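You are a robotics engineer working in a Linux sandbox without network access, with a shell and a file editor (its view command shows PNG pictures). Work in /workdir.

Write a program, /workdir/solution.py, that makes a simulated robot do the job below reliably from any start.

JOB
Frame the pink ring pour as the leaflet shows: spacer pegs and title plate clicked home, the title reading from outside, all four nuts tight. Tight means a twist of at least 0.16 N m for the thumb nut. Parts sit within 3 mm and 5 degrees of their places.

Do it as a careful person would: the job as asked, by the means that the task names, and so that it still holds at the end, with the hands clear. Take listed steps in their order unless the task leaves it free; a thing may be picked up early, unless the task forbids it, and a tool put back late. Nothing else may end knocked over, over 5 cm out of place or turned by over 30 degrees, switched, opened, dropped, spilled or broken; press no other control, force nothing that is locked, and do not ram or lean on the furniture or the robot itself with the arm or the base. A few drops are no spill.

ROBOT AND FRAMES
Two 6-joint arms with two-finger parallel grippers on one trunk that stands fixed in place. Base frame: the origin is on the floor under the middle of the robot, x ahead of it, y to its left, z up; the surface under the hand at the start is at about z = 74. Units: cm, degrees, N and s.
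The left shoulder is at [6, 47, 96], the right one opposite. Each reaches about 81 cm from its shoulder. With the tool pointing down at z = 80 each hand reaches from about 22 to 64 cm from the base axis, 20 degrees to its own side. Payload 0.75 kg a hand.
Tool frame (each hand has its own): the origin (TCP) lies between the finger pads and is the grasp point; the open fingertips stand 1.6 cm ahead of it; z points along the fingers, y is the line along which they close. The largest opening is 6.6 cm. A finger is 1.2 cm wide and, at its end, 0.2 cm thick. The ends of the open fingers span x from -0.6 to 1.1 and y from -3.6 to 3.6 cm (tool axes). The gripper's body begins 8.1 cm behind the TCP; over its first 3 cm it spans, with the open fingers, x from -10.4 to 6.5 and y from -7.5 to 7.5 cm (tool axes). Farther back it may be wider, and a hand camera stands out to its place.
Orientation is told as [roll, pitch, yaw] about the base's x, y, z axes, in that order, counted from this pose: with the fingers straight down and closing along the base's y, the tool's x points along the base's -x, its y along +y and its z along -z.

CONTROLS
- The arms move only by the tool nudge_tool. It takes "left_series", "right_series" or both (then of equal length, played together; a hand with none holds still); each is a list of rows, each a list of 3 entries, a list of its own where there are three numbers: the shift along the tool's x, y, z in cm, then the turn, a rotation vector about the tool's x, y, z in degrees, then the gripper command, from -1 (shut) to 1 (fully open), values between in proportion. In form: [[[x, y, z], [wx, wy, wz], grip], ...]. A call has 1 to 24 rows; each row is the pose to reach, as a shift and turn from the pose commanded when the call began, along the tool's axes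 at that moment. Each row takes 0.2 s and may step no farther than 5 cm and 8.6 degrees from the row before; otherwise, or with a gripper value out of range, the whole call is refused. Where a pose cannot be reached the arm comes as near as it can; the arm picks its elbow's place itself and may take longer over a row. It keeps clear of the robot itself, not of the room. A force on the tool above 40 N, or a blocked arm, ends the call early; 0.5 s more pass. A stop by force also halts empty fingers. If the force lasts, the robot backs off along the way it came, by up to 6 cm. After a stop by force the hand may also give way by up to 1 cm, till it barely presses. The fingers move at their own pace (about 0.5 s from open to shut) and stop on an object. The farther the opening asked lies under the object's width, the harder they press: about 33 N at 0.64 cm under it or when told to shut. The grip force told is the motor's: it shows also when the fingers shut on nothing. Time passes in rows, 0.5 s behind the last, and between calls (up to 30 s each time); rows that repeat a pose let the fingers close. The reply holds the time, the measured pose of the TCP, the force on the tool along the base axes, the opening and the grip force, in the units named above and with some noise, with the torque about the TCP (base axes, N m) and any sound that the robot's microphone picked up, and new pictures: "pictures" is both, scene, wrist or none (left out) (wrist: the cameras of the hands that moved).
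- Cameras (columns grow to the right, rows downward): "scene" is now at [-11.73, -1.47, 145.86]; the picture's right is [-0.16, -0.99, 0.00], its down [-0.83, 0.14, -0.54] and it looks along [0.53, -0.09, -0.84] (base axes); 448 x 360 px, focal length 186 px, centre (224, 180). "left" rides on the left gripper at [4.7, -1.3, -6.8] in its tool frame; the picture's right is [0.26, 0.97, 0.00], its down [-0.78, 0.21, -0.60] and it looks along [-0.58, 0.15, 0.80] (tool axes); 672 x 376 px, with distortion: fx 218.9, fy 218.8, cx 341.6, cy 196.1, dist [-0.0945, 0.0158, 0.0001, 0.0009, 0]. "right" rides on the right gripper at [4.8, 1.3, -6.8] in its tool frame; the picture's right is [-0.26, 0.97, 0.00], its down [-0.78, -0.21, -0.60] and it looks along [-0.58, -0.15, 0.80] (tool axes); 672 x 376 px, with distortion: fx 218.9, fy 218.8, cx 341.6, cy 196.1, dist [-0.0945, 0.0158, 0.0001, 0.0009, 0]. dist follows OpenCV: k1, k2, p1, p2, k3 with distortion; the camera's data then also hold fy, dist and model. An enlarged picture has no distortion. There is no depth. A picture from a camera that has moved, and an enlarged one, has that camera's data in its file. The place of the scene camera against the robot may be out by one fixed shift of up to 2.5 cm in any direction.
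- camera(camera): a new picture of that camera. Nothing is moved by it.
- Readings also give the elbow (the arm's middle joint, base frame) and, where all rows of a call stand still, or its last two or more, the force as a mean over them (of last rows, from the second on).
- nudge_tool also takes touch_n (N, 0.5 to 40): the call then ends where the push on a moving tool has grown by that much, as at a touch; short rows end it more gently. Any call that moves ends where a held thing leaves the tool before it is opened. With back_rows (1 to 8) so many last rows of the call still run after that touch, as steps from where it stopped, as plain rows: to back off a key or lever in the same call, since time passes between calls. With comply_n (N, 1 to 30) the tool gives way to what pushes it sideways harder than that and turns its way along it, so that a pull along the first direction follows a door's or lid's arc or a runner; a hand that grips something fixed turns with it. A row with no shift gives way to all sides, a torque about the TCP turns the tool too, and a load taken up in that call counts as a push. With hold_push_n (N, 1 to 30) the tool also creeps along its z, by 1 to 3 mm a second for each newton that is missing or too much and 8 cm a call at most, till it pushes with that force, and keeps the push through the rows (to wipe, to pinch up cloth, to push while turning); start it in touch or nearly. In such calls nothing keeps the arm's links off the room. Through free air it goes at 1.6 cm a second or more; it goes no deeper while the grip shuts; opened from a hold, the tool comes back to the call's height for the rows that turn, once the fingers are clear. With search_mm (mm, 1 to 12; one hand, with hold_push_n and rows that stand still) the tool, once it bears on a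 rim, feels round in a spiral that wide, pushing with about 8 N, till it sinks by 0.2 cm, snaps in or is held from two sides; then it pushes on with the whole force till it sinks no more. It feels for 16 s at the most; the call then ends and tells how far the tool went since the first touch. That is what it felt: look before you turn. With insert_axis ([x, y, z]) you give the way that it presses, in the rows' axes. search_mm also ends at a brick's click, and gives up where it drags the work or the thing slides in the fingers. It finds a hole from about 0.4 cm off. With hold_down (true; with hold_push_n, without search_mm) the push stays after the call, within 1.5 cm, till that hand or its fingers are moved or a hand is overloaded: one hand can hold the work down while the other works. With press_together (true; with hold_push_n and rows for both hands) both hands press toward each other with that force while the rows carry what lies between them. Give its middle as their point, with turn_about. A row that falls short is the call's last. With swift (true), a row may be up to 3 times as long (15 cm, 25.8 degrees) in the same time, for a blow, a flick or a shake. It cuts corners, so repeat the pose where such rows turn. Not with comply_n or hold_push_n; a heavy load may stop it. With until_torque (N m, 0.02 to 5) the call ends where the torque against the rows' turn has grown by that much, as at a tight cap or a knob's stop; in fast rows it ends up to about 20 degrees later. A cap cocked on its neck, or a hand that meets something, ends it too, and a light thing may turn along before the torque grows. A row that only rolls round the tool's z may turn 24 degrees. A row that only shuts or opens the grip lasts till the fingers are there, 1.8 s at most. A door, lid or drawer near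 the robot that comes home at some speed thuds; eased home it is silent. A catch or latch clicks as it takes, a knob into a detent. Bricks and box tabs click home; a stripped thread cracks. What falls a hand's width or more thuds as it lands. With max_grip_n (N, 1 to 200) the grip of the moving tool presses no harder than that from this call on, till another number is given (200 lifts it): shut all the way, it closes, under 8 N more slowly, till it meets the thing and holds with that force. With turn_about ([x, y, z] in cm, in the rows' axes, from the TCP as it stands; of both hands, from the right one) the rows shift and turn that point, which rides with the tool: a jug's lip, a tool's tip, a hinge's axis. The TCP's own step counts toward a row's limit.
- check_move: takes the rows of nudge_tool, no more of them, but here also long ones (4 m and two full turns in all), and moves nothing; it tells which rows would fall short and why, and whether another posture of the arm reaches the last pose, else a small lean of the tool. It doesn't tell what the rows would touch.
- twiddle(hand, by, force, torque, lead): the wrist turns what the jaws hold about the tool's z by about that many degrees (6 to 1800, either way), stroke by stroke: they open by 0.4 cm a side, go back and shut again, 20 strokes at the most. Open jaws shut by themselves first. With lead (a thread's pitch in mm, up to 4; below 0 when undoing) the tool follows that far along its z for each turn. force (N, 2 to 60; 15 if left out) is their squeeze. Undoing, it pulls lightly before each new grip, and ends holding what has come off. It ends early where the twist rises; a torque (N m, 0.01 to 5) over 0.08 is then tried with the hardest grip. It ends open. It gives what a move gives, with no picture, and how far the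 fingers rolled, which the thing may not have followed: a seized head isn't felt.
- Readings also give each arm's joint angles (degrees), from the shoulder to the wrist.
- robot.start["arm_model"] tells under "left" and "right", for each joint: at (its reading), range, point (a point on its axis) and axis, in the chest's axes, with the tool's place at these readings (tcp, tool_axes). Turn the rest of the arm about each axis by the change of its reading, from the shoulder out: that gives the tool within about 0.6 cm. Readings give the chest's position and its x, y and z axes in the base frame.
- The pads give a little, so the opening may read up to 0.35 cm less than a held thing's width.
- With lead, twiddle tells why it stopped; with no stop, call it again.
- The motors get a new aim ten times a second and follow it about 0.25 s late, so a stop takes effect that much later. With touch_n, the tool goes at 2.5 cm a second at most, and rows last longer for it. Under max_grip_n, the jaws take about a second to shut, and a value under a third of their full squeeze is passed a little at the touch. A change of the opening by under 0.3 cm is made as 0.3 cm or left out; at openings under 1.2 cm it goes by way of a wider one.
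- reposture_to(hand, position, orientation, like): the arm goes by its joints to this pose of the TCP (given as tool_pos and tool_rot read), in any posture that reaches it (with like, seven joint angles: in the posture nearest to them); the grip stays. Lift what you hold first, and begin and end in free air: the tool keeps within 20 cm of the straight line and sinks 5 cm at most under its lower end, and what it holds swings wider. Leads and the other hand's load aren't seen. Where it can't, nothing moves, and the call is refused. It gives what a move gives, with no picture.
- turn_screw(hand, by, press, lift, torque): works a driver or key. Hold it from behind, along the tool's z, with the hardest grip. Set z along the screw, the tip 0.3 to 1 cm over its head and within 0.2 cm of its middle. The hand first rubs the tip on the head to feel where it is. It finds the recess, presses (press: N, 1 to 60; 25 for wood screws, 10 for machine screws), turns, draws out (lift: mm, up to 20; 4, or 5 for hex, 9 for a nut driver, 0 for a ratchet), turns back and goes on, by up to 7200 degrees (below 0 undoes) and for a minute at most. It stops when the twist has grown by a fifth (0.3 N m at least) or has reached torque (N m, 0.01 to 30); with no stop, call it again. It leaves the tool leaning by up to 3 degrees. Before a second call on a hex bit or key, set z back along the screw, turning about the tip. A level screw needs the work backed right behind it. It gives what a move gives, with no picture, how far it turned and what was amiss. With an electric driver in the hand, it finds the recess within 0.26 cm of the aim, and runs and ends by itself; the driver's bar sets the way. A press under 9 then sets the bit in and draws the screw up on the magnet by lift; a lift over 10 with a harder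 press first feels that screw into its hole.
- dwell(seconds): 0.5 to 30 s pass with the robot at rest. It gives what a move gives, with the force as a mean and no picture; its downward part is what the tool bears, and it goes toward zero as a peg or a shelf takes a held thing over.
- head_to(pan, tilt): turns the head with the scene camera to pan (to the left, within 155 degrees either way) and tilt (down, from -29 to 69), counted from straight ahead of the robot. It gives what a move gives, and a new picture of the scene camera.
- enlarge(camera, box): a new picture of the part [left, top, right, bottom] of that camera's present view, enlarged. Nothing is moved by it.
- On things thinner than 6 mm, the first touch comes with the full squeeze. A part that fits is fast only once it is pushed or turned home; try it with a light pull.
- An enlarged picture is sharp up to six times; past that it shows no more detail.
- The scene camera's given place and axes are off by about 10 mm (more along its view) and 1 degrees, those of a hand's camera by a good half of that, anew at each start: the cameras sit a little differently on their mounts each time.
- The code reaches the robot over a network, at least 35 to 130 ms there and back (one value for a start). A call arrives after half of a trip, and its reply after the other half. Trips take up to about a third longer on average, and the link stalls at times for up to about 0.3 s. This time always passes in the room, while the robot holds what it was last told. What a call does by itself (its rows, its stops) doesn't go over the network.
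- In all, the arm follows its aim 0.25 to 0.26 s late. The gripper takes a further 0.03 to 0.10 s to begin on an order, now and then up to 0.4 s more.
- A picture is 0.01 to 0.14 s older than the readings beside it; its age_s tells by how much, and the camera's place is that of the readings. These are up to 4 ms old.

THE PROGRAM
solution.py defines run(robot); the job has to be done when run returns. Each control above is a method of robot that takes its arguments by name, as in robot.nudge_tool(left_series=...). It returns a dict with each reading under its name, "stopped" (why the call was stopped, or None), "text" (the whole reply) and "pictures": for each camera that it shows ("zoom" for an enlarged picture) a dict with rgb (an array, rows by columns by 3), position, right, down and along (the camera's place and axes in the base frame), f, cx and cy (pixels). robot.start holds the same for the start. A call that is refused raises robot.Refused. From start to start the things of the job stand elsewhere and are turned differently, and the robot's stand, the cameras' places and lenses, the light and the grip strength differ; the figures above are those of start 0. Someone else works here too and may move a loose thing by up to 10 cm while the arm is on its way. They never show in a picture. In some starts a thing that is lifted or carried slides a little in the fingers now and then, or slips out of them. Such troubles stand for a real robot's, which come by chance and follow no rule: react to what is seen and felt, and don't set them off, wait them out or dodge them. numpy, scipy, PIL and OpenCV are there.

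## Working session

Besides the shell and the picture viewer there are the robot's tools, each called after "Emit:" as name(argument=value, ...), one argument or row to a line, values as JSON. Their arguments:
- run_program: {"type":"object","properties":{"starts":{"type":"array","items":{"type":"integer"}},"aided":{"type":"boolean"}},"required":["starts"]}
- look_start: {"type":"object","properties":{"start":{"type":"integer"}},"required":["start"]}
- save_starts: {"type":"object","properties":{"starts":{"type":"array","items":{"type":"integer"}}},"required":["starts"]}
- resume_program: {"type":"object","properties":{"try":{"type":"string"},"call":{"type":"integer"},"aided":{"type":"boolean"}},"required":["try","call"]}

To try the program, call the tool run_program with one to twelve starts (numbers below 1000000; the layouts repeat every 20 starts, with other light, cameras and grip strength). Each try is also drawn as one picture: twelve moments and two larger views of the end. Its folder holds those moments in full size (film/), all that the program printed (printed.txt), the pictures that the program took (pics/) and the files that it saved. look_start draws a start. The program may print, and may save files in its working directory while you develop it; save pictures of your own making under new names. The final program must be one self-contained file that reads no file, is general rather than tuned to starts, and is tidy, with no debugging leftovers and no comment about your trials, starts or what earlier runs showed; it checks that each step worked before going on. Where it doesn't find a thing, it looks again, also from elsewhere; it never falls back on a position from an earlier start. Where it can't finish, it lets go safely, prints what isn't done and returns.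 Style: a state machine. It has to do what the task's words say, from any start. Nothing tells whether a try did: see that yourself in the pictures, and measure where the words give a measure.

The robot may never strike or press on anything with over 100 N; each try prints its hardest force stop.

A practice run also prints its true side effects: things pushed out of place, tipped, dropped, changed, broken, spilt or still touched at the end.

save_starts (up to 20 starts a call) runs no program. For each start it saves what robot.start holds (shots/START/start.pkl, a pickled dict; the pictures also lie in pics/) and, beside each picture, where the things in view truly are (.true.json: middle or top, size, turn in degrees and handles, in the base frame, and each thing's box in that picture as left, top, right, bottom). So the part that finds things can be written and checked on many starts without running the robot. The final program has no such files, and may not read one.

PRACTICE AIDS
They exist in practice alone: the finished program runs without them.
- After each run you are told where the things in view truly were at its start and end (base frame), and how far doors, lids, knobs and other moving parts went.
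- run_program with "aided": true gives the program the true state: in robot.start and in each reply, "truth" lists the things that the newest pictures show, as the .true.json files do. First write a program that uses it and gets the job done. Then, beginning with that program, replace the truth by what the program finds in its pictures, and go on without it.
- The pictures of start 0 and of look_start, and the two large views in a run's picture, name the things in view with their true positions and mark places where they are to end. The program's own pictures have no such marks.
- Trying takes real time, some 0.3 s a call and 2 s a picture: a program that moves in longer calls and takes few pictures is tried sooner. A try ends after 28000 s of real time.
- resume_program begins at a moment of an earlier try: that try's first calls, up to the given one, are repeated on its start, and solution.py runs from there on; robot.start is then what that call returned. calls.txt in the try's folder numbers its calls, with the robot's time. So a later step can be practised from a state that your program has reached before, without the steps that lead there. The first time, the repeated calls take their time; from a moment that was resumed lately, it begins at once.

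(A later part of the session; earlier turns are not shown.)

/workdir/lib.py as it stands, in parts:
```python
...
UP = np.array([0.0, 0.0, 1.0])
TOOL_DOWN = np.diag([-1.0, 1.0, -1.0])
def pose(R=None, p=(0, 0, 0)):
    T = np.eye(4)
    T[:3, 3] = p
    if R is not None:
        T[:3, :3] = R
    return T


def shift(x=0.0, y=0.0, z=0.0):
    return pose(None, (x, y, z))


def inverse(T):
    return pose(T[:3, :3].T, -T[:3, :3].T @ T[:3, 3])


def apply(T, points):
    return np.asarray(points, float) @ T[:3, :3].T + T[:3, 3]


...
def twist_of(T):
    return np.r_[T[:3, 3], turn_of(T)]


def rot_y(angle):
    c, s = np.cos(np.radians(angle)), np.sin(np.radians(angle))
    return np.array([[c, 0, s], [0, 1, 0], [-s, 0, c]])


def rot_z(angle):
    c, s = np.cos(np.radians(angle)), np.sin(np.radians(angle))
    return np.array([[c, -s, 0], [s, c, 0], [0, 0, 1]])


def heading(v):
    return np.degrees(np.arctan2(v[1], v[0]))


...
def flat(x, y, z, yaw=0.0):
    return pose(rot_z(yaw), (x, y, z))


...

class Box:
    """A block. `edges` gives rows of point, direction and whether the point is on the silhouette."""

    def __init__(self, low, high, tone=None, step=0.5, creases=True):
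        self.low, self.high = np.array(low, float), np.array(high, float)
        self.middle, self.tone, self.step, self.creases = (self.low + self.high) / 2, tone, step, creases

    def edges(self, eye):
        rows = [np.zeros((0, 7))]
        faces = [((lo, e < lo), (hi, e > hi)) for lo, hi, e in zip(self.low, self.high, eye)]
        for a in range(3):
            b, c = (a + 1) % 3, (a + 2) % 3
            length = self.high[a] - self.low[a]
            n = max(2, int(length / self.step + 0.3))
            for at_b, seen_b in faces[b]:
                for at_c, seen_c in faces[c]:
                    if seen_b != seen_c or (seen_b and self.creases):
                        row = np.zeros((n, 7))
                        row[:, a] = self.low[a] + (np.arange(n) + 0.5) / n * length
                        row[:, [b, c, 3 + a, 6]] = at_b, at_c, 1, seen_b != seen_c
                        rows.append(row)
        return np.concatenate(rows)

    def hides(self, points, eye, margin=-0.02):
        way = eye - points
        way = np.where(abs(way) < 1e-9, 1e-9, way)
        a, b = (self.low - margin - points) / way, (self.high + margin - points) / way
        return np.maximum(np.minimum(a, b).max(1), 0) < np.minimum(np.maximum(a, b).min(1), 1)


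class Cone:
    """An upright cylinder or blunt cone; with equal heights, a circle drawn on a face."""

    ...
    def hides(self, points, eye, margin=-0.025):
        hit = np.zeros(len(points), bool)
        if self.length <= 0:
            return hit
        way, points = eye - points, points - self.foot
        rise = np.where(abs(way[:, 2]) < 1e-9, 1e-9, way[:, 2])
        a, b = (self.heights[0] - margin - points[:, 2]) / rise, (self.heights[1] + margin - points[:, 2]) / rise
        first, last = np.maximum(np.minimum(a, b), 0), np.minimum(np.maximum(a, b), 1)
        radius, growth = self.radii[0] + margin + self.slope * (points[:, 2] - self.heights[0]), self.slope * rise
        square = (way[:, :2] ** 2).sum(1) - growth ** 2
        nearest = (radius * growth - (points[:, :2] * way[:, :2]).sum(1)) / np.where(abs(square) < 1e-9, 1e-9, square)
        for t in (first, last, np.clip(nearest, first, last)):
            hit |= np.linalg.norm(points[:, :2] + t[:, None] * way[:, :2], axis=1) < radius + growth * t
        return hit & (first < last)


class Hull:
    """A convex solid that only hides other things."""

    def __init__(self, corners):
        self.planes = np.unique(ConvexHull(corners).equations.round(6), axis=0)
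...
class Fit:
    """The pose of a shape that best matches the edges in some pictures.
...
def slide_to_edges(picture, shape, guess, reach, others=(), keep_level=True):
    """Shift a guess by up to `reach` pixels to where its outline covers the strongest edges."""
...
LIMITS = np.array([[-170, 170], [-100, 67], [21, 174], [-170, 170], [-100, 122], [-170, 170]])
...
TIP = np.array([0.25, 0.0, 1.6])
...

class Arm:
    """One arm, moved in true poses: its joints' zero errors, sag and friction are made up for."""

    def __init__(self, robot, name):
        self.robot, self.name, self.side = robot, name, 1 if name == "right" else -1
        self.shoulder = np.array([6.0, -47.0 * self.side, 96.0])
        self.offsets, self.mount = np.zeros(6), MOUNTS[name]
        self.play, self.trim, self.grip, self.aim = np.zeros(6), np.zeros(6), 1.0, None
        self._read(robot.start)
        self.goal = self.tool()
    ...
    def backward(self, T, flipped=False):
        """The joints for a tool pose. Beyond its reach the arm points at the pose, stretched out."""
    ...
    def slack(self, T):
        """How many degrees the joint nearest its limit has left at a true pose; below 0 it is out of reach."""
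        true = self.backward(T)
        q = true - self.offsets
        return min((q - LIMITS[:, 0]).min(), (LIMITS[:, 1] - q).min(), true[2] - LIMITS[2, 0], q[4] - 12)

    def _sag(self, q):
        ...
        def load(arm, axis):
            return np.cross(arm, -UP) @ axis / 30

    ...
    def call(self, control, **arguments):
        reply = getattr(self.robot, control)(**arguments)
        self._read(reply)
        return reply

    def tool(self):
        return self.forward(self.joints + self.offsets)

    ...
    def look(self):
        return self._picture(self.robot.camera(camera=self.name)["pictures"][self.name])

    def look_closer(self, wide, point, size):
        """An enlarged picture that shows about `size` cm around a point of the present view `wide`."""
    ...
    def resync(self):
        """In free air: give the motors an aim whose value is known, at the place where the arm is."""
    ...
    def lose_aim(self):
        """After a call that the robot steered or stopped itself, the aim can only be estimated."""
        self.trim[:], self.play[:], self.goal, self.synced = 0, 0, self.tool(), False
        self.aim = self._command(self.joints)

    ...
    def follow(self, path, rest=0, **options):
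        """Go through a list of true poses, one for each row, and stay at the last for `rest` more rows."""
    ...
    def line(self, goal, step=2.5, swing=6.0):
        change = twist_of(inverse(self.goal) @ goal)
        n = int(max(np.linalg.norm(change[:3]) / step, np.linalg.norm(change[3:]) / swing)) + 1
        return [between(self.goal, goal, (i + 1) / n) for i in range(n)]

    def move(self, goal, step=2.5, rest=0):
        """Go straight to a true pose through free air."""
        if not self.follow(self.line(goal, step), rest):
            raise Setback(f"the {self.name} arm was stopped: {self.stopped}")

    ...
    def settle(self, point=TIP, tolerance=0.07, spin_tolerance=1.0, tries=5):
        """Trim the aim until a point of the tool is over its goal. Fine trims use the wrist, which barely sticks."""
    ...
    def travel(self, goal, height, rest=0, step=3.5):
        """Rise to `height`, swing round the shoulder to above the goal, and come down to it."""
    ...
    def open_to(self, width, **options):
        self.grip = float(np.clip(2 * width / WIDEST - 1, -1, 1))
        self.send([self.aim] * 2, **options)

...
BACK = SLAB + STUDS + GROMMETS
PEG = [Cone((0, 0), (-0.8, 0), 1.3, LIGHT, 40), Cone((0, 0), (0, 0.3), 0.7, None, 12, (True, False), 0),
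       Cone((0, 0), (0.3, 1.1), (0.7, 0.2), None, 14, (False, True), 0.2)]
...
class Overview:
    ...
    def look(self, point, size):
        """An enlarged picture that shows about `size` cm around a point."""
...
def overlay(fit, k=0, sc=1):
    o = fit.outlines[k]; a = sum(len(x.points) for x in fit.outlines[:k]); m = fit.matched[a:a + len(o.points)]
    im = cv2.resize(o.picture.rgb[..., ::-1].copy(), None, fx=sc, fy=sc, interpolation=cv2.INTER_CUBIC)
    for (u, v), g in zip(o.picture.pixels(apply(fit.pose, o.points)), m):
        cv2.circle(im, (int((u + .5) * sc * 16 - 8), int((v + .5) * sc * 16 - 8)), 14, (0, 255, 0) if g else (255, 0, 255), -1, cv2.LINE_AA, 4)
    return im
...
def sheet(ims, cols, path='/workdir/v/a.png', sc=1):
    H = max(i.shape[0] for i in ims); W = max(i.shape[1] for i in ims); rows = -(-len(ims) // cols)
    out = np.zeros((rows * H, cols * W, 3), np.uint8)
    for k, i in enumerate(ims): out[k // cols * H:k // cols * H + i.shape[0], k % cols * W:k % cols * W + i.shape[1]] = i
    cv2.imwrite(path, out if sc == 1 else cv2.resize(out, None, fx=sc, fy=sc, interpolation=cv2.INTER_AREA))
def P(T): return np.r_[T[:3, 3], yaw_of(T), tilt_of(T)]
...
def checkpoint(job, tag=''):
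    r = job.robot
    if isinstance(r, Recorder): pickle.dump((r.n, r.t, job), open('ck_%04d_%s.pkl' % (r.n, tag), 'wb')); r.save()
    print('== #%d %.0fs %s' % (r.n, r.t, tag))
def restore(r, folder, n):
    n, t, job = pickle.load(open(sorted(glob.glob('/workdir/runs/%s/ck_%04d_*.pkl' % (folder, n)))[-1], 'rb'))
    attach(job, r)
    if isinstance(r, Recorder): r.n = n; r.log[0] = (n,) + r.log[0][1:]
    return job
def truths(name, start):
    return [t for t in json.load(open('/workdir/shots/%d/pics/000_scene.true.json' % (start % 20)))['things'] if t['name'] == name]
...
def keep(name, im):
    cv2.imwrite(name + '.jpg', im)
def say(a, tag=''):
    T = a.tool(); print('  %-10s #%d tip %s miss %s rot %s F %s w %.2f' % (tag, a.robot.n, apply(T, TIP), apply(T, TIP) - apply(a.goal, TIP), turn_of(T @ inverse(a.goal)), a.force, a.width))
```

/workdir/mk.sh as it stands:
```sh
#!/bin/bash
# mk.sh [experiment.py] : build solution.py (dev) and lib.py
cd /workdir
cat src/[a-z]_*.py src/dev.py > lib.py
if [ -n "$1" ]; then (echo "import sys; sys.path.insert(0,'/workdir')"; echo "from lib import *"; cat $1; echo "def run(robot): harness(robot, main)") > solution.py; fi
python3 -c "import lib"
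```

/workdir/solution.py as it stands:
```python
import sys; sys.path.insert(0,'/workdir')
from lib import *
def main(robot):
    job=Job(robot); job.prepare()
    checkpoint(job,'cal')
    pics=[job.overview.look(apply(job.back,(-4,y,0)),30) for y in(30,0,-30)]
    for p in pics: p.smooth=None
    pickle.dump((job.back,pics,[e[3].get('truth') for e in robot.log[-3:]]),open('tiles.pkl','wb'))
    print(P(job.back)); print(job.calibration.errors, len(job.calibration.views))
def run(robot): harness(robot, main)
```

Emit:
run_program(
  starts=[10,11,12,13,14,15,16,17,18,19],
  aided=true,
)

```text
start 10: the program ran to its end; ended at 94 s after 48 calls; force stops 0; side effects: none; picture: runs/019_start10/film.png
truly, at the start (base frame, cm): frame back middle [46.8, -11.0, 77.0], turned -90.0 degrees; pink ring pour middle [49.7, 12.5, 77.9], turned -90.0 degrees; drilled rail middle [48.8, -38.2, 76.0], turned -180.0 degrees; plain rail middle [48.8, -27.0, 76.0], turned -180.0 degrees; plain rail middle [48.8, -32.6, 76.0], turned -180.0 degrees; plain rail middle [48.8, -43.8, 76.0], turned -180.0 degrees; spacer peg middle [30.9, 15.3, 75.9], turned -57.0 degrees; spacer peg middle [33.8, 9.8, 75.8], turned -163.0 degrees; spacer peg middle [29.6, 21.1, 75.9], turned -173.0 degrees; spacer peg middle [29.6, -13.9, 75.8], turned 36.0 degrees; thumb nut middle [29.4, -1.3, 75.2], turned 32.0 degrees; thumb nut middle [29.2, -42.9, 75.2], turned 75.0 degrees; thumb nut middle [31.4, -6.6, 75.2], turned -29.0 degrees; thumb nut middle [35.0, -44.1, 75.2], turned 90.0 degrees; title plate middle [31.4, -19.9, 75.1], turned -99.0 degrees; framing work board middle [45.0, -11.0, 75.5], turned -90.0 degrees
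truly, at the end (base frame, cm): frame back middle [46.8, -11.0, 77.0], turned -90.0 degrees; pink ring pour middle [49.7, 12.5, 77.9], turned -90.0 degrees; drilled rail middle [48.8, -38.2, 76.0], turned -180.0 degrees; plain rail middle [48.8, -27.0, 76.0], turned -180.0 degrees; plain rail middle [48.8, -32.6, 76.0], turned -180.0 degrees; plain rail middle [48.8, -43.8, 76.0], turned -180.0 degrees; spacer peg middle [30.9, 15.3, 75.9], turned -57.0 degrees; spacer peg middle [33.8, 9.8, 75.8], turned -163.0 degrees; spacer peg middle [29.6, 21.1, 75.9], turned -173.0 degrees; spacer peg middle [29.6, -13.9, 75.8], turned 36.0 degrees; thumb nut middle [29.4, -1.3, 75.2], turned 32.0 degrees; thumb nut middle [29.2, -42.9, 75.2], turned 75.0 degrees; thumb nut middle [31.4, -6.6, 75.2], turned -29.0 degrees; thumb nut middle [35.0, -44.1, 75.2], turned 90.0 degrees; title plate middle [31.4, -19.9, 75.1], turned -99.0 degrees

start 11: the program ran to its end; ended at 96 s after 48 calls; force stops 0; side effects: none; picture: runs/019_start11/film.png
truly, at the start (base frame, cm): frame back middle [46.8, 4.0, 77.0], turned -90.0 degrees; pink ring pour middle [49.8, 27.5, 77.9], turned -90.0 degrees; drilled rail middle [48.7, -23.2, 76.0], turned 180.0 degrees; plain rail middle [48.7, -12.0, 76.0], turned 180.0 degrees; plain rail middle [48.7, -17.6, 76.0], turned -180.0 degrees; plain rail middle [48.7, -28.8, 76.0], turned -180.0 degrees; spacer peg middle [38.0, 17.4, 75.9], turned -4.0 degrees; spacer peg middle [31.8, 29.8, 75.9], turned -76.0 degrees; spacer peg middle [30.1, 38.7, 75.9], turned -39.0 degrees; spacer peg middle [28.9, 0.2, 75.9], turned -83.0 degrees; thumb nut middle [29.6, -12.0, 75.2], turned 66.0 degrees; thumb nut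 middle [29.6, -21.9, 75.2], turned 17.0 degrees; thumb nut middle [33.8, -20.5, 75.2], turned -129.0 degrees; thumb nut middle [29.9, -31.0, 75.2], turned -167.0 degrees; title plate middle [31.7, 12.0, 75.1], turned 52.0 degrees; framing work board middle [45.0, 4.0, 75.5], turned -90.0 degrees
truly, at the end (base frame, cm): frame back middle [46.8, 4.0, 77.0], turned -90.0 degrees; pink ring pour middle [49.8, 27.5, 77.9], turned -90.0 degrees; drilled rail middle [48.7, -23.2, 76.0], turned 180.0 degrees; plain rail middle [48.7, -12.0, 76.0], turned 180.0 degrees; plain rail middle [48.7, -17.6, 76.0], turned -180.0 degrees; plain rail middle [48.7, -28.8, 76.0], turned -180.0 degrees; spacer peg middle [38.0, 17.4, 75.9], turned -4.0 degrees; spacer peg middle [31.8, 29.8, 75.9], turned -76.0 degrees; spacer peg middle [30.1, 38.7, 75.9], turned -39.0 degrees; spacer peg middle [28.9, 0.2, 75.9], turned -83.0 degrees; thumb nut middle [29.6, -12.0, 75.2], turned 66.0 degrees; thumb nut middle [29.6, -21.9, 75.2], turned 17.0 degrees; thumb nut middle [33.8, -20.5, 75.2], turned -129.0 degrees; thumb nut middle [29.9, -31.0, 75.2], turned -167.0 degrees; title plate middle [31.7, 12.0, 75.1], turned 52.0 degrees

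start 12: the program ran to its end; ended at 94 s after 47 calls; force stops 0; side effects: none; picture: runs/019_start12/film.png
truly, at the start (base frame, cm): frame back middle [46.0, 3.0, 77.0], turned -91.0 degrees; pink ring pour middle [49.3, 26.4, 77.9], turned -91.0 degrees; drilled rail middle [47.7, -24.3, 76.0], turned 179.0 degrees; plain rail middle [47.8, -13.1, 76.0], turned 179.0 degrees; plain rail middle [47.7, -18.7, 76.0], turned 179.0 degrees; plain rail middle [47.6, -29.9, 76.0], turned 179.0 degrees; spacer peg middle [38.3, 38.2, 75.9], turned 156.0 degrees; spacer peg middle [32.2, 36.1, 75.9], turned 124.0 degrees; spacer peg middle [30.2, 18.7, 75.9], turned -155.0 degrees; spacer peg middle [29.8, 26.0, 75.9], turned 171.0 degrees; thumb nut middle [28.2, -18.6, 75.2], turned 13.0 degrees; thumb nut middle [33.3, -35.4, 75.0], turned 138.0 degrees; thumb nut middle [28.2, -26.6, 75.2], turned -135.0 degrees; thumb nut middle [32.0, -17.9, 75.2], turned 179.0 degrees; title plate middle [27.8, 3.7, 75.1], turned 91.0 degrees; framing work board middle [44.2, 3.0, 75.5], turned -91.0 degrees
truly, at the end (base frame, cm): frame back middle [46.0, 3.0, 77.0], turned -91.0 degrees; pink ring pour middle [49.3, 26.4, 77.9], turned -91.0 degrees; drilled rail middle [47.7, -24.3, 76.0], turned 179.0 degrees; plain rail middle [47.8, -13.1, 76.0], turned 179.0 degrees; plain rail middle [47.7, -18.7, 76.0], turned 179.0 degrees; plain rail middle [47.6, -29.9, 76.0], turned 179.0 degrees; spacer peg middle [30.2, 18.7, 75.9], turned -155.0 degrees; spacer peg middle [29.8, 26.0, 75.9], turned 171.0 degrees; thumb nut middle [28.2, -18.6, 75.2], turned 13.0 degrees; thumb nut middle [33.3, -35.4, 75.0], turned 138.0 degrees; thumb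 nut middle [28.2, -26.6, 75.2], turned -135.0 degrees; thumb nut middle [32.0, -17.9, 75.2], turned 179.0 degrees; title plate middle [27.8, 3.7, 75.1], turned 91.0 degrees

start 13: the program ran to its end; ended at 91 s after 47 calls; force stops 0; side effects: none; picture: runs/019_start13/film.png
truly, at the start (base frame, cm): frame back middle [46.8, -11.0, 77.0], turned -90.0 degrees; pink ring pour middle [49.7, 12.5, 77.9], turned -90.0 degrees; drilled rail middle [43.8, -37.0, 76.0], turned -180.0 degrees; plain rail middle [48.8, -27.0, 76.0], turned -180.0 degrees; plain rail middle [48.8, -32.6, 76.0], turned -180.0 degrees; plain rail middle [48.8, -43.8, 76.0], turned -180.0 degrees; spacer peg middle [44.8, 24.4, 75.9], turned 30.0 degrees; spacer peg middle [32.7, 28.2, 75.3], turned -152.0 degrees; spacer peg middle [30.6, 11.8, 75.9], turned -145.0 degrees; spacer peg middle [29.9, 17.1, 75.9], turned -178.0 degrees; thumb nut middle [30.9, -24.0, 75.2], turned 10.0 degrees; thumb nut middle [34.7, -47.7, 75.2], turned 175.0 degrees; thumb nut middle [29.3, -14.5, 75.2], turned -48.0 degrees; thumb nut middle [29.3, -39.8, 75.2], turned -180.0 degrees; title plate middle [31.0, 0.5, 75.1], turned 71.0 degrees; framing work board middle [45.0, -11.0, 75.5], turned -90.0 degrees
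truly, at the end (base frame, cm): frame back middle [46.8, -11.0, 77.0], turned -90.0 degrees; pink ring pour middle [49.7, 12.5, 77.9], turned -90.0 degrees; drilled rail middle [43.8, -37.0, 76.0], turned -180.0 degrees; plain rail middle [48.8, -27.0, 76.0], turned -180.0 degrees; plain rail middle [48.8, -32.6, 76.0], turned -180.0 degrees; plain rail middle [48.8, -43.8, 76.0], turned -180.0 degrees; spacer peg middle [44.8, 24.4, 75.9], turned 30.0 degrees; spacer peg middle [32.7, 28.2, 75.3], turned -152.0 degrees; spacer peg middle [30.6, 11.8, 75.9], turned -145.0 degrees; spacer peg middle [29.9, 17.1, 75.9], turned -178.0 degrees; thumb nut middle [30.9, -24.0, 75.2], turned 10.0 degrees; thumb nut middle [34.7, -47.7, 75.2], turned 175.0 degrees; thumb nut middle [29.3, -14.5, 75.2], turned -48.0 degrees; thumb nut middle [29.3, -39.8, 75.2], turned -180.0 degrees; title plate middle [31.0, 0.5, 75.1], turned 71.0 degrees

start 14: the program ran to its end; ended at 90 s after 48 calls; force stops 0; side effects: none; picture: runs/019_start14/film.png
truly, at the start (base frame, cm): frame back middle [46.8, 4.0, 77.0], turned -90.0 degrees; pink ring pour middle [49.8, 27.5, 77.9], turned -90.0 degrees; drilled rail middle [48.8, -23.2, 76.0], turned 180.0 degrees; plain rail middle [48.8, -12.0, 76.0], turned 180.0 degrees; plain rail middle [48.8, -17.6, 76.0], turned -180.0 degrees; plain rail middle [48.8, -28.8, 76.0], turned -180.0 degrees; spacer peg middle [32.8, 36.3, 75.9], turned 121.0 degrees; spacer peg middle [32.0, 16.9, 75.9], turned -123.0 degrees; spacer peg middle [29.4, 22.1, 75.9], turned 52.0 degrees; thumb nut middle [30.6, -13.1, 75.2], turned 7.0 degrees; thumb nut middle [29.0, -16.9, 75.2], turned -90.0 degrees; thumb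 nut middle [54.0, -35.3, 74.6], turned 24.0 degrees; thumb nut middle [36.1, -32.9, 75.2], turned -2.0 degrees; title plate middle [32.6, 2.8, 75.2], turned 82.0 degrees; framing work board middle [45.0, 4.0, 75.5], turned -90.0 degrees
truly, at the end (base frame, cm): frame back middle [46.8, 4.0, 77.0], turned -90.0 degrees; pink ring pour middle [49.8, 27.5, 77.9], turned -90.0 degrees; drilled rail middle [48.8, -23.2, 76.0], turned 180.0 degrees; plain rail middle [48.8, -12.0, 76.0], turned 180.0 degrees; plain rail middle [48.8, -17.6, 76.0], turned -180.0 degrees; plain rail middle [48.8, -28.8, 76.0], turned -180.0 degrees; spacer peg middle [32.8, 36.3, 75.9], turned 121.0 degrees; spacer peg middle [32.0, 16.9, 75.9], turned -123.0 degrees; spacer peg middle [29.4, 22.1, 75.9], turned 52.0 degrees; thumb nut middle [30.6, -13.1, 75.2], turned 7.0 degrees; thumb nut middle [29.0, -16.9, 75.2], turned -90.0 degrees; thumb nut middle [54.0, -35.3, 74.6], turned 24.0 degrees; thumb nut middle [36.1, -32.9, 75.2], turned -2.0 degrees; title plate middle [32.6, 2.8, 75.2], turned 82.0 degrees

start 15: the program ran to its end; ended at 92 s after 48 calls; force stops 0; side effects: none; picture: runs/019_start15/film.png
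truly, at the start (base frame, cm): frame back middle [51.8, 4.0, 77.0], turned -90.0 degrees; pink ring pour middle [54.7, 27.5, 77.9], turned -90.0 degrees; drilled rail middle [53.8, -23.2, 76.0], turned -180.0 degrees; plain rail middle [53.8, -12.0, 76.0], turned -180.0 degrees; plain rail middle [53.8, -17.6, 76.0], turned -180.0 degrees; plain rail middle [53.8, -28.8, 76.0], turned -180.0 degrees; spacer peg middle [37.0, 34.1, 75.9], turned 31.0 degrees; spacer peg middle [54.8, 38.6, 75.9], turned -73.0 degrees; spacer peg middle [39.0, 23.6, 75.9], turned 133.0 degrees; spacer peg middle [41.3, 42.7, 75.3], turned 160.0 degrees; thumb nut middle [34.0, -8.7, 75.2], turned -7.0 degrees; thumb nut middle [38.8, -17.2, 75.2], turned 170.0 degrees; title plate middle [35.7, 7.5, 75.5], turned -63.0 degrees; framing work board middle [50.0, 4.0, 75.5], turned -90.0 degrees
truly, at the end (base frame, cm): frame back middle [51.8, 4.0, 77.0], turned -90.0 degrees; pink ring pour middle [54.7, 27.5, 77.9], turned -90.0 degrees; drilled rail middle [53.8, -23.2, 76.0], turned -180.0 degrees; plain rail middle [53.8, -12.0, 76.0], turned -180.0 degrees; plain rail middle [53.8, -17.6, 76.0], turned -180.0 degrees; plain rail middle [53.8, -28.8, 76.0], turned -180.0 degrees; spacer peg middle [37.0, 34.1, 75.9], turned 31.0 degrees; spacer peg middle [39.0, 23.6, 75.9], turned 133.0 degrees; spacer peg middle [41.3, 42.7, 75.3], turned 160.0 degrees; thumb nut middle [34.0, -8.7, 75.2], turned -7.0 degrees; thumb nut middle [51.7, -32.6, 75.2], turned 157.0 degrees; thumb nut middle [38.8, -17.2, 75.2], turned 170.0 degrees; thumb nut middle [55.5, -33.0, 75.2], turned -8.0 degrees; title plate middle [35.7, 7.5, 75.5], turned -63.0 degrees

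start 16: the program ran to its end; ended at 93 s after 47 calls; force stops 0; side effects: none; picture: runs/019_start16/film.png
truly, at the start (base frame, cm): frame back middle [46.8, -6.0, 77.0], turned -90.0 degrees; pink ring pour middle [49.7, 17.5, 77.9], turned -90.0 degrees; drilled rail middle [48.8, -33.2, 76.0], turned -180.0 degrees; plain rail middle [48.8, -22.0, 76.0], turned -180.0 degrees; plain rail middle [48.8, -27.6, 76.0], turned -180.0 degrees; plain rail middle [48.8, -38.8, 76.0], turned -180.0 degrees; spacer peg middle [29.8, 24.4, 75.9], turned 159.0 degrees; spacer peg middle [32.9, 19.6, 75.9], turned -130.0 degrees; spacer peg middle [48.5, 29.7, 75.9], turned 84.0 degrees; spacer peg middle [40.0, 31.4, 75.9], turned -90.0 degrees; thumb nut middle [30.9, -21.8, 75.2], turned 9.0 degrees; thumb nut middle [37.9, -45.3, 74.6], turned -53.0 degrees; thumb nut middle [31.7, -1.6, 75.2], turned 54.0 degrees; thumb nut middle [35.1, -23.8, 75.2], turned -56.0 degrees; title plate middle [31.9, 11.0, 75.1], turned -88.0 degrees; framing work board middle [45.0, -6.0, 75.5], turned -90.0 degrees
truly, at the end (base frame, cm): frame back middle [46.8, -6.0, 77.0], turned -90.0 degrees; pink ring pour middle [49.7, 17.5, 77.9], turned -90.0 degrees; drilled rail middle [48.8, -33.2, 76.0], turned -180.0 degrees; plain rail middle [48.8, -22.0, 76.0], turned -180.0 degrees; plain rail middle [48.8, -27.6, 76.0], turned -180.0 degrees; plain rail middle [48.8, -38.8, 76.0], turned -180.0 degrees; spacer peg middle [29.8, 24.4, 75.9], turned 159.0 degrees; spacer peg middle [32.9, 19.6, 75.9], turned -130.0 degrees; spacer peg middle [48.5, 29.7, 75.9], turned 84.0 degrees; spacer peg middle [40.0, 31.4, 75.9], turned -90.0 degrees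; thumb nut middle [30.9, -21.8, 75.2], turned 9.0 degrees; thumb nut middle [37.9, -45.3, 74.6], turned -53.0 degrees; thumb nut middle [31.7, -1.6, 75.2], turned 54.0 degrees; thumb nut middle [35.1, -23.8, 75.2], turned -56.0 degrees; title plate middle [31.9, 11.0, 75.1], turned -88.0 degrees

start 17: the program ran to its end; ended at 88 s after 48 calls; force stops 0; side effects: none; picture: runs/019_start17/film.png
truly, at the start (base frame, cm): frame back middle [46.8, -6.0, 77.0], turned -90.0 degrees; pink ring pour middle [49.8, 17.5, 77.9], turned -90.0 degrees; drilled rail middle [48.8, -33.2, 76.0], turned -180.0 degrees; plain rail middle [48.8, -22.0, 76.0], turned -180.0 degrees; plain rail middle [48.8, -27.6, 76.0], turned -180.0 degrees; plain rail middle [48.8, -38.8, 76.0], turned -180.0 degrees; spacer peg middle [31.1, 22.0, 75.9], turned -54.0 degrees; spacer peg middle [29.9, 30.8, 75.9], turned 124.0 degrees; spacer peg middle [38.0, 31.4, 75.9], turned -82.0 degrees; spacer peg middle [36.8, 9.7, 76.4], turned 90.0 degrees; thumb nut middle [28.7, -23.3, 75.2], turned -73.0 degrees; thumb nut middle [32.5, -11.5, 75.2], turned -73.0 degrees; thumb nut middle [33.1, -0.6, 75.2], turned -130.0 degrees; title plate middle [30.2, 10.1, 75.1], turned -134.0 degrees; framing work board middle [45.0, -6.0, 75.5], turned -90.0 degrees; leaflet middle [74.1, -6.8, 87.3], turned -92.0 degrees
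truly, at the end (base frame, cm): frame back middle [46.8, -6.0, 77.0], turned -90.0 degrees; pink ring pour middle [49.8, 17.5, 77.9], turned -90.0 degrees; drilled rail middle [48.8, -33.2, 76.0], turned -180.0 degrees; plain rail middle [48.8, -22.0, 76.0], turned -180.0 degrees; plain rail middle [48.8, -27.6, 76.0], turned -180.0 degrees; plain rail middle [48.8, -38.8, 76.0], turned -180.0 degrees; spacer peg middle [31.1, 22.0, 75.9], turned -54.0 degrees; spacer peg middle [29.9, 30.8, 75.9], turned 124.0 degrees; spacer peg middle [38.0, 31.4, 75.9], turned -82.0 degrees; spacer peg middle [36.8, 9.7, 76.4], turned 90.0 degrees; thumb nut middle [28.7, -23.3, 75.2], turned -73.0 degrees; thumb nut middle [32.5, -11.5, 75.2], turned -73.0 degrees; thumb nut middle [33.1, -0.6, 75.2], turned -130.0 degrees; thumb nut middle [57.0, -44.4, 75.0], turned -140.0 degrees; title plate middle [30.2, 10.1, 75.1], turned -134.0 degrees

start 18: the program ran to its end; ended at 98 s after 50 calls; force stops 0; side effects: none; picture: runs/019_start18/film.png
truly, at the start (base frame, cm): frame back middle [51.8, 9.0, 77.0], turned -90.0 degrees; pink ring pour middle [54.8, 32.5, 77.9], turned -90.0 degrees; drilled rail middle [53.8, -18.2, 76.0], turned -180.0 degrees; plain rail middle [53.8, -7.0, 76.0], turned -180.0 degrees; plain rail middle [53.8, -12.6, 76.0], turned -180.0 degrees; plain rail middle [53.8, -23.8, 76.0], turned -180.0 degrees; spacer peg middle [38.7, 42.3, 75.9], turned -145.0 degrees; spacer peg middle [37.4, 30.9, 75.9], turned -13.0 degrees; spacer peg middle [38.7, 48.1, 75.2], turned -156.0 degrees; spacer peg middle [45.5, 43.1, 75.9], turned -81.0 degrees; thumb nut middle [38.5, -8.8, 75.2], turned -169.0 degrees;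 thumb nut middle [37.2, 3.2, 75.2], turned -4.0 degrees; thumb nut middle [41.9, -27.7, 75.2], turned 46.0 degrees; title plate middle [35.1, 11.4, 75.1], turned -118.0 degrees; framing work board middle [50.0, 9.0, 75.5], turned -90.0 degrees
truly, at the end (base frame, cm): frame back middle [51.8, 9.0, 77.0], turned -90.0 degrees; pink ring pour middle [54.8, 32.5, 77.9], turned -90.0 degrees; drilled rail middle [53.8, -18.2, 76.0], turned -180.0 degrees; plain rail middle [53.8, -7.0, 76.0], turned -180.0 degrees; plain rail middle [53.8, -12.6, 76.0], turned -180.0 degrees; plain rail middle [53.8, -23.8, 76.0], turned -180.0 degrees; spacer peg middle [38.7, 42.3, 75.9], turned -145.0 degrees; spacer peg middle [37.4, 30.9, 75.9], turned -13.0 degrees; spacer peg middle [38.7, 48.1, 75.2], turned -156.0 degrees; thumb nut middle [38.5, -8.8, 75.2], turned -169.0 degrees; thumb nut middle [37.2, 3.2, 75.2], turned -4.0 degrees; thumb nut middle [49.7, -30.4, 74.6], turned 45.0 degrees; thumb nut middle [41.9, -27.7, 75.2], turned 46.0 degrees; title plate middle [35.1, 11.4, 75.1], turned -118.0 degrees

start 19: the program ran to its end; ended at 90 s after 47 calls; force stops 0; side effects: none; picture: runs/019_start19/film.png
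truly, at the start (base frame, cm): frame back middle [46.8, 4.0, 77.0], turned -90.0 degrees; pink ring pour middle [49.8, 27.5, 77.9], turned -90.0 degrees; drilled rail middle [48.7, -23.2, 76.0], turned 180.0 degrees; plain rail middle [48.7, -12.0, 76.0], turned 180.0 degrees; plain rail middle [48.7, -17.6, 76.0], turned 180.0 degrees; plain rail middle [48.7, -28.8, 76.0], turned 180.0 degrees; spacer peg middle [29.1, 28.2, 75.9], turned 17.0 degrees; spacer peg middle [32.0, 17.2, 75.9], turned -144.0 degrees; spacer peg middle [40.8, 40.9, 75.9], turned -153.0 degrees; spacer peg middle [29.6, 22.1, 75.9], turned -176.0 degrees; thumb nut middle [29.4, -25.5, 75.2], turned -3.0 degrees; thumb nut middle [37.1, -35.0, 74.9], turned 104.0 degrees; thumb nut middle [29.3, -33.2, 75.2], turned 124.0 degrees; thumb nut middle [31.5, -17.5, 75.2], turned 77.0 degrees; title plate middle [29.1, -3.9, 75.1], turned -78.0 degrees; framing work board middle [45.0, 4.0, 75.5], turned -90.0 degrees
truly, at the end (base frame, cm): frame back middle [46.8, 4.0, 77.0], turned -90.0 degrees; pink ring pour middle [49.8, 27.5, 77.9], turned -90.0 degrees; drilled rail middle [48.7, -23.2, 76.0], turned 180.0 degrees; plain rail middle [48.7, -12.0, 76.0], turned 180.0 degrees; plain rail middle [48.7, -17.6, 76.0], turned 180.0 degrees; plain rail middle [48.7, -28.8, 76.0], turned 180.0 degrees; spacer peg middle [29.1, 28.2, 75.9], turned 17.0 degrees; spacer peg middle [32.0, 17.2, 75.9], turned -144.0 degrees; spacer peg middle [40.8, 40.9, 75.9], turned -153.0 degrees; spacer peg middle [29.6, 22.1, 75.9], turned -176.0 degrees; thumb nut middle [29.4, -25.5, 75.2], turned -3.0 degrees; thumb nut middle [37.1, -35.0, 74.9], turned 104.0 degrees; thumb nut middle [29.3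, -33.2, 75.2], turned 124.0 degrees; thumb nut middle [31.5, -17.5, 75.2], turned 77.0 degrees; title plate middle [29.1, -3.9, 75.1], turned -78.0 degrees
```

```bash
cd /workdir; cat > an2.py <<'E'
from lib import *
ims=[]
for s in (0,2,5,9,14,17):
    d=glob.glob('runs/01[89]_start%d'%s)[0]
    back,pics,tr=pickle.load(open(d+'/tiles.pkl','rb'))
    ims+=[p.rgb[...,::-1] for p in pics]
sheet(ims,3,sc=0.95)
E
python3 an2.py; for s in $(seq 0 19); do d=$(ls -d runs/01[89]_start$s); echo $s $(ls $d/ck*) $(tail -3 $d/out.txt | head -1)  $(tail -1 $d/out.txt | awk '{print $NF}'); done
```

```text
0 runs/018_start0/ck_0045_cal.pkl == #45 94s cal 18
1 runs/018_start1/ck_0045_cal.pkl == #45 99s cal 17
2 runs/018_start2/ck_0046_cal.pkl == #46 94s cal 18
3 runs/018_start3/ck_0045_cal.pkl == #45 91s cal 18
4 runs/018_start4/ck_0044_cal.pkl == #44 96s cal 18
5 runs/018_start5/ck_0044_cal.pkl == #44 92s cal 18
6 runs/018_start6/ck_0045_cal.pkl == #45 96s cal 18
7 runs/018_start7/ck_0045_cal.pkl == #45 93s cal 18
8 runs/018_start8/ck_0045_cal.pkl == #45 91s cal 18
9 runs/018_start9/ck_0045_cal.pkl == #45 90s cal 18
10 runs/019_start10/ck_0045_cal.pkl == #45 93s cal 18
11 runs/019_start11/ck_0045_cal.pkl == #45 96s cal 18
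12 runs/019_start12/ck_0044_cal.pkl == #44 93s cal 18
13 runs/019_start13/ck_0044_cal.pkl == #44 91s cal 18
14 runs/019_start14/ck_0045_cal.pkl == #45 90s cal 18
15 runs/019_start15/ck_0045_cal.pkl == #45 91s cal 18
16 runs/019_start16/ck_0044_cal.pkl == #44 92s cal 18
17 runs/019_start17/ck_0045_cal.pkl == #45 88s cal 18
18 runs/019_start18/ck_0047_cal.pkl == #47 98s cal 18
19 runs/019_start19/ck_0044_cal.pkl == #44 90s cal 17
```

View /workdir/v/a.png

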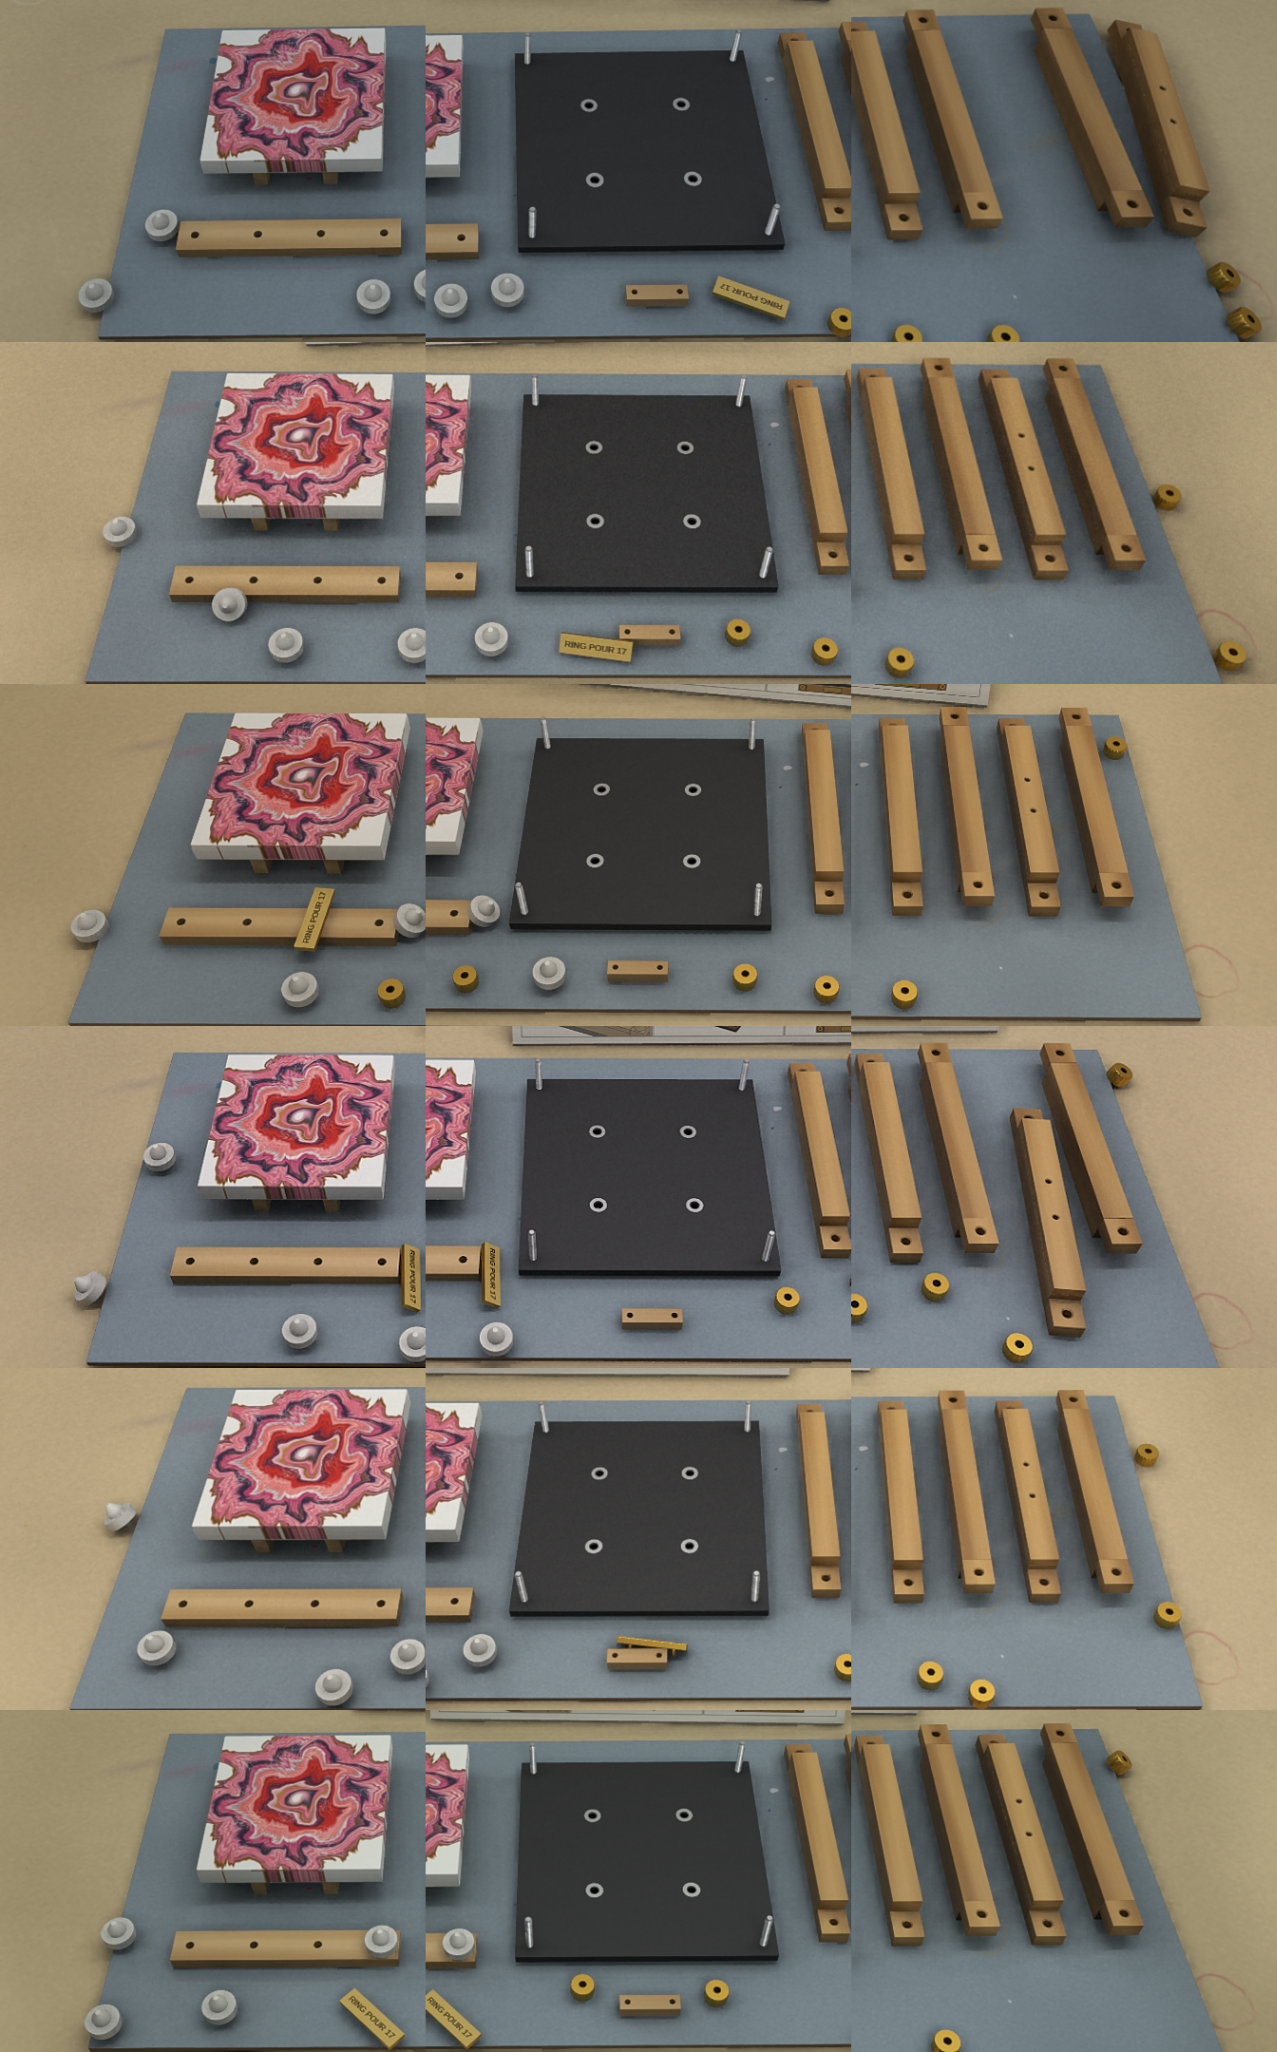

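```bash
cd /workdir; python3 - <<'E'
import re
s=open('src/b_vision.py').read()
s=s.replace('''        return np.maximum(np.minimum(a, b).max(1), 0) < np.minimum(np.maximum(a, b).min(1), 1)
''','''        return np.maximum(np.minimum(a, b).max(1), 0) < np.minimum(np.maximum(a, b).min(1), 1)

    def gap(self, points):
        return outside(abs(points - self.middle) - (self.high - self.low) / 2)
''',1)
s=s.replace('''        return hit & (first < last)
''','''        return hit & (first < last)

    def gap(self, points):
        x, y, z = np.moveaxis(points - self.middle, -1, 0)
        radius = self.radii.mean() + self.slope * np.clip(z, -self.length / 2, self.length / 2)
        return outside(np.stack([np.hypot(x, y) - radius, abs(z) - self.length / 2], -1))
''',1)
s=s.replace('''class Box:
''','''def outside(excess):
    """The signed distance to a solid, from how far a point lies beyond each pair of its faces."""
    return np.linalg.norm(np.maximum(excess, 0), axis=-1) + np.minimum(excess.max(-1), 0)


def least_gap(points, solids, limit=3.0):
    """For each set of points (last but one axis), its distance to the nearest of some posed shapes."""
    least = np.full(points.shape[:-2], limit)
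    cloud = points.reshape(-1, 3)
    middle = (cloud.min(0) + cloud.max(0)) / 2
    radius = np.linalg.norm(cloud - middle, axis=1).max()
    for shape, T in solids:
        close = [solid for solid in shape if solid.gap(apply(inverse(T), middle)) < radius + limit]
        local = apply(inverse(T), points) if close else None
        for solid in close:
            least = np.minimum(least, solid.gap(local).min(-1))
    return least


class Box:
''',1)
open('src/b_vision.py','w').write(s)
s=open('src/c_arm.py').read()
s=s.replace('''class Arm:
''','''def hand_points(width):
    """Points on the hand's surface: its fingers, their slide, the camera and the motor."""
    points = []
    for z in (1.6, 1.1, 0.5, -0.2, -1, -1.8, -2.6, -3.3, -4):
        share = (1.65 - z) / 5.65
        for x in np.linspace(-0.3 - 2.2 * share, 0.85 + 1.65 * share, 3 + int(4 * share)):
            points += [(x, side * (width / 2 + y), z) for side in (-1, 1) for y in (0.5 * share, 0.2 + 2.3 * share)]
    for xs, ys, z in (((-2.1, 0, 2.1), np.linspace(-7.6, 7.6, 13), -7.3), ((4, 5.2, 6.5), np.linspace(-3, 3, 6), -6.5),
                      ((-10.4, -8, -6), (-2, 0, 2), -10.3)):
        points += [(x, y, z) for x in xs for y in ys]
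    return np.array(points)


def holding(point, spin=0.0, tilt=0.0):
    """The tool pose that has its fingertips round a point, leaning about the line along which they close."""
    R = rot_z(spin) @ rot_y(-tilt) @ TOOL_DOWN
    return pose(R, point - R @ TIP)


class Arm:
''',1)
s=s.replace('''        return min((q - LIMITS[:, 0]).min(), (LIMITS[:, 1] - q).min(), true[2] - LIMITS[2, 0], q[4] - 12)
''','''        off_body = 8 * (T[0, 3] - 10 * T[0, 2] - 24)
        return min((q - LIMITS[:, 0]).min(), (LIMITS[:, 1] - q).min(), true[2] - LIMITS[2, 0], q[4] - 12, off_body)

    def strain(self, T):
        """How awkward a pose is for this arm."""
        slack = self.slack(T)
        return np.inf if slack < 4 else max(25 - slack, 0) / 10 + (self.backward(T)[5] / 120) ** 2
''',1)
open('src/c_arm.py','w').write(s)
E
cat > x1.py <<'E'
def rest_pose(job,name,k,start,up):
    t=truths(name,start)[k]; b=truths('frame back',start)[0]['centre']
    return flat(t['centre'][0]-b[0]+job.home[0,3],t['centre'][1]-b[1]+job.home[1,3],t['centre'][2]+up-75.7+job.home[2,3])
def main(robot):
    job=restore(robot,'018_start8',45); a=job.left
    a.resync()
    for k,seat in ((3,(-1,1)),(1,(1,1))):
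        T=rest_pose(job,'spacer peg',k,8,0.2); print('guess',P(T))
        a.grip=2*4.0/6.6-1
        spin=heading(T[:3,3]-a.shoulder)
        a.travel(holding(T[:3,3]+[0,0,5],spin),86,rest=3)
        w=a.look(); z=a.look_closer(w,T[:3,3],5)
        f=Fit([w],PEG,slide_to_edges(w,PEG,T,16),(1,1,1,15,15,1)); print('wide',P(f.pose),f.quality)
        f=Fit([z],PEG,f.pose,(1,1,1,15,15,1),(12,8,5,3,3)); print('zoom',P(f.pose),f.quality); keep('a%d'%k,overlay(f))
        T=flat(*f.pose[:3,3])
        tilt=0 if k==3 else 15
        G=T@holding([0,0,-0.6],spin,tilt)
        a.move(shift(z=1.8)@G,1.5,rest=2); a.settle(); say(a,'pre')
        a.move(G,0.6,rest=2); say(a,'down'); a.settle(); say(a,'settled')
        a.open_to(0); say(a,'shut')
        held=inverse(a.tool())@T
        a.move(shift(z=4)@G,1.5,rest=3); say(a,'lift')
        w=a.look(); f=Fit([w],PEG,w.tool@held,(.5,.5,.5,10,10,1)); print('held',twist_of(inverse(held)@inverse(w.tool)@f.pose),f.quality); keep('b%d'%k,overlay(f))
        held=inverse(w.tool)@f.pose
        S=job.back@shift(seat[0]*4.25,seat[1]*4.25,0.8); S=S@flat(0,0,0,heading(S[:3,3]-a.shoulder)-spin)
        print('slack',a.slack(S@inverse(held)))
        a.travel(shift(z=1.6)@S@inverse(held),86,rest=3)
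        w=a.look(); z=a.look_closer(w,apply(w.tool@held,(0,0,-1)),6)
        f=Fit([z],PEG,z.tool@held,(.3,.3,.3,5,5,1),(10,6,4,3)); print('held',twist_of(inverse(held)@inverse(w.tool)@f.pose),f.quality); keep('c%d'%k,overlay(f))
        held=inverse(z.tool)@f.pose
        g=Fit([w],BACK,job.back,(.5,.5,.1,.3,.3,1),others=[(PEG,f.pose)]); print('back',twist_of(inverse(job.back)@g.pose),g.quality,g.count); keep('d%d'%k,overlay(g))
        S=shift(*(apply(g.pose,(seat[0]*4.25,seat[1]*4.25,0.8))-S[:3,3]))@S
        tip=apply(held,(0,0,-1.5))
        a.move(shift(z=1.0)@S@inverse(held),0.5,rest=2); a.settle(tip,0.05); say(a,'hover')
        checkpoint(job,'hover%d'%k)
        a.follow(a.line(shift(z=-0.3)@S@inverse(held),0.25),rest=3); say(a,'in'); print('   rel',twist_of(inverse(S)@a.tool()@held))
        keep('e%d'%k,a.look().rgb[...,::-1])
        down=(a.tool()[:3,:3].T@-UP).tolist()
        a.call('nudge_tool',left_series=[[[0,0,0],[0,0,0],-1]]*8,hold_push_n=15,insert_axis=down); a.lose_aim(); print('   rel',twist_of(inverse(S)@a.tool()@held),a.force)
        keep('f%d'%k,a.look().rgb[...,::-1])
        a.open_to(4); a.move(shift(z=5)@a.goal,1.5,rest=3); a.resync()
        w=a.look(); z=a.look_closer(w,S[:3,3],5); f=Fit([z],PEG,S,(1,1,1,15,15,1),(12,8,5,3,3)); print('seated',twist_of(inverse(S)@f.pose),f.quality); keep('g%d'%k,overlay(f))
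E
./mk.sh x1.py; python3 -c "
from lib import *
print([t['centre'] for t in truths('spacer peg',8)])"
```

```text
[[38.8, 40.3, 75.9], [29.3, 35.3, 75.9], [33.0, 42.8, 75.3], [32.2, 28.5, 75.9]]
```

Emit:
resume_program(
  try="018_start8",
  call=45,
)

```text
start 8: the program ran to its end; ended at 155 s after 55 calls; force stops 0; side effects: none; picture: runs/020_start8/film.png
truly, at the start (base frame, cm): frame back middle [46.8, 4.0, 77.0], turned -90.0 degrees; pink ring pour middle [49.7, 27.5, 77.9], turned -90.0 degrees; drilled rail middle [48.8, -23.2, 76.0], turned -180.0 degrees; plain rail middle [48.8, -12.0, 76.0], turned -180.0 degrees; plain rail middle [48.8, -17.6, 76.0], turned -180.0 degrees; plain rail middle [48.8, -28.8, 76.0], turned -180.0 degrees; spacer peg middle [38.8, 40.3, 75.9], turned 105.0 degrees; spacer peg middle [29.3, 35.3, 75.9], turned -41.0 degrees; spacer peg middle [33.0, 42.8, 75.3], turned 115.0 degrees; spacer peg middle [32.2, 28.5, 75.9], turned -66.0 degrees; thumb nut middle [31.4, -6.6, 75.2], turned -82.0 degrees; thumb nut middle [40.1, -35.0, 74.9], turned 0.0 degrees; thumb nut middle [30.7, -34.9, 74.9], turned 126.0 degrees; thumb nut middle [29.5, -26.8, 75.2], turned 148.0 degrees; title plate middle [31.3, 11.2, 75.1], turned 88.0 degrees; framing work board middle [45.0, 4.0, 75.5], turned -90.0 degrees
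truly, at the end (base frame, cm): frame back middle [46.8, 4.0, 77.0], turned -90.0 degrees; pink ring pour middle [49.7, 27.5, 77.9], turned -90.0 degrees; drilled rail middle [48.8, -23.2, 76.0], turned -180.0 degrees; plain rail middle [48.8, -12.0, 76.0], turned -180.0 degrees; plain rail middle [48.8, -17.6, 76.0], turned -180.0 degrees; plain rail middle [48.8, -28.8, 76.0], turned -180.0 degrees; spacer peg middle [51.2, 8.1, 76.6], turned -54.0 degrees; spacer peg middle [42.6, 8.2, 76.3], turned -78.0 degrees; thumb nut middle [31.4, -6.6, 75.2], turned -82.0 degrees; thumb nut middle [30.7, -34.9, 74.9], turned 126.0 degrees; thumb nut middle [29.5, -26.8, 75.2], turned 148.0 degrees; title plate middle [31.3, 11.2, 75.1], turned 88.0 degrees; framing work board middle [45.0, 4.0, 75.5], turned -90.0 degrees; leaflet middle [77.2, 7.5, 87.3], turned -80.0 degrees
```

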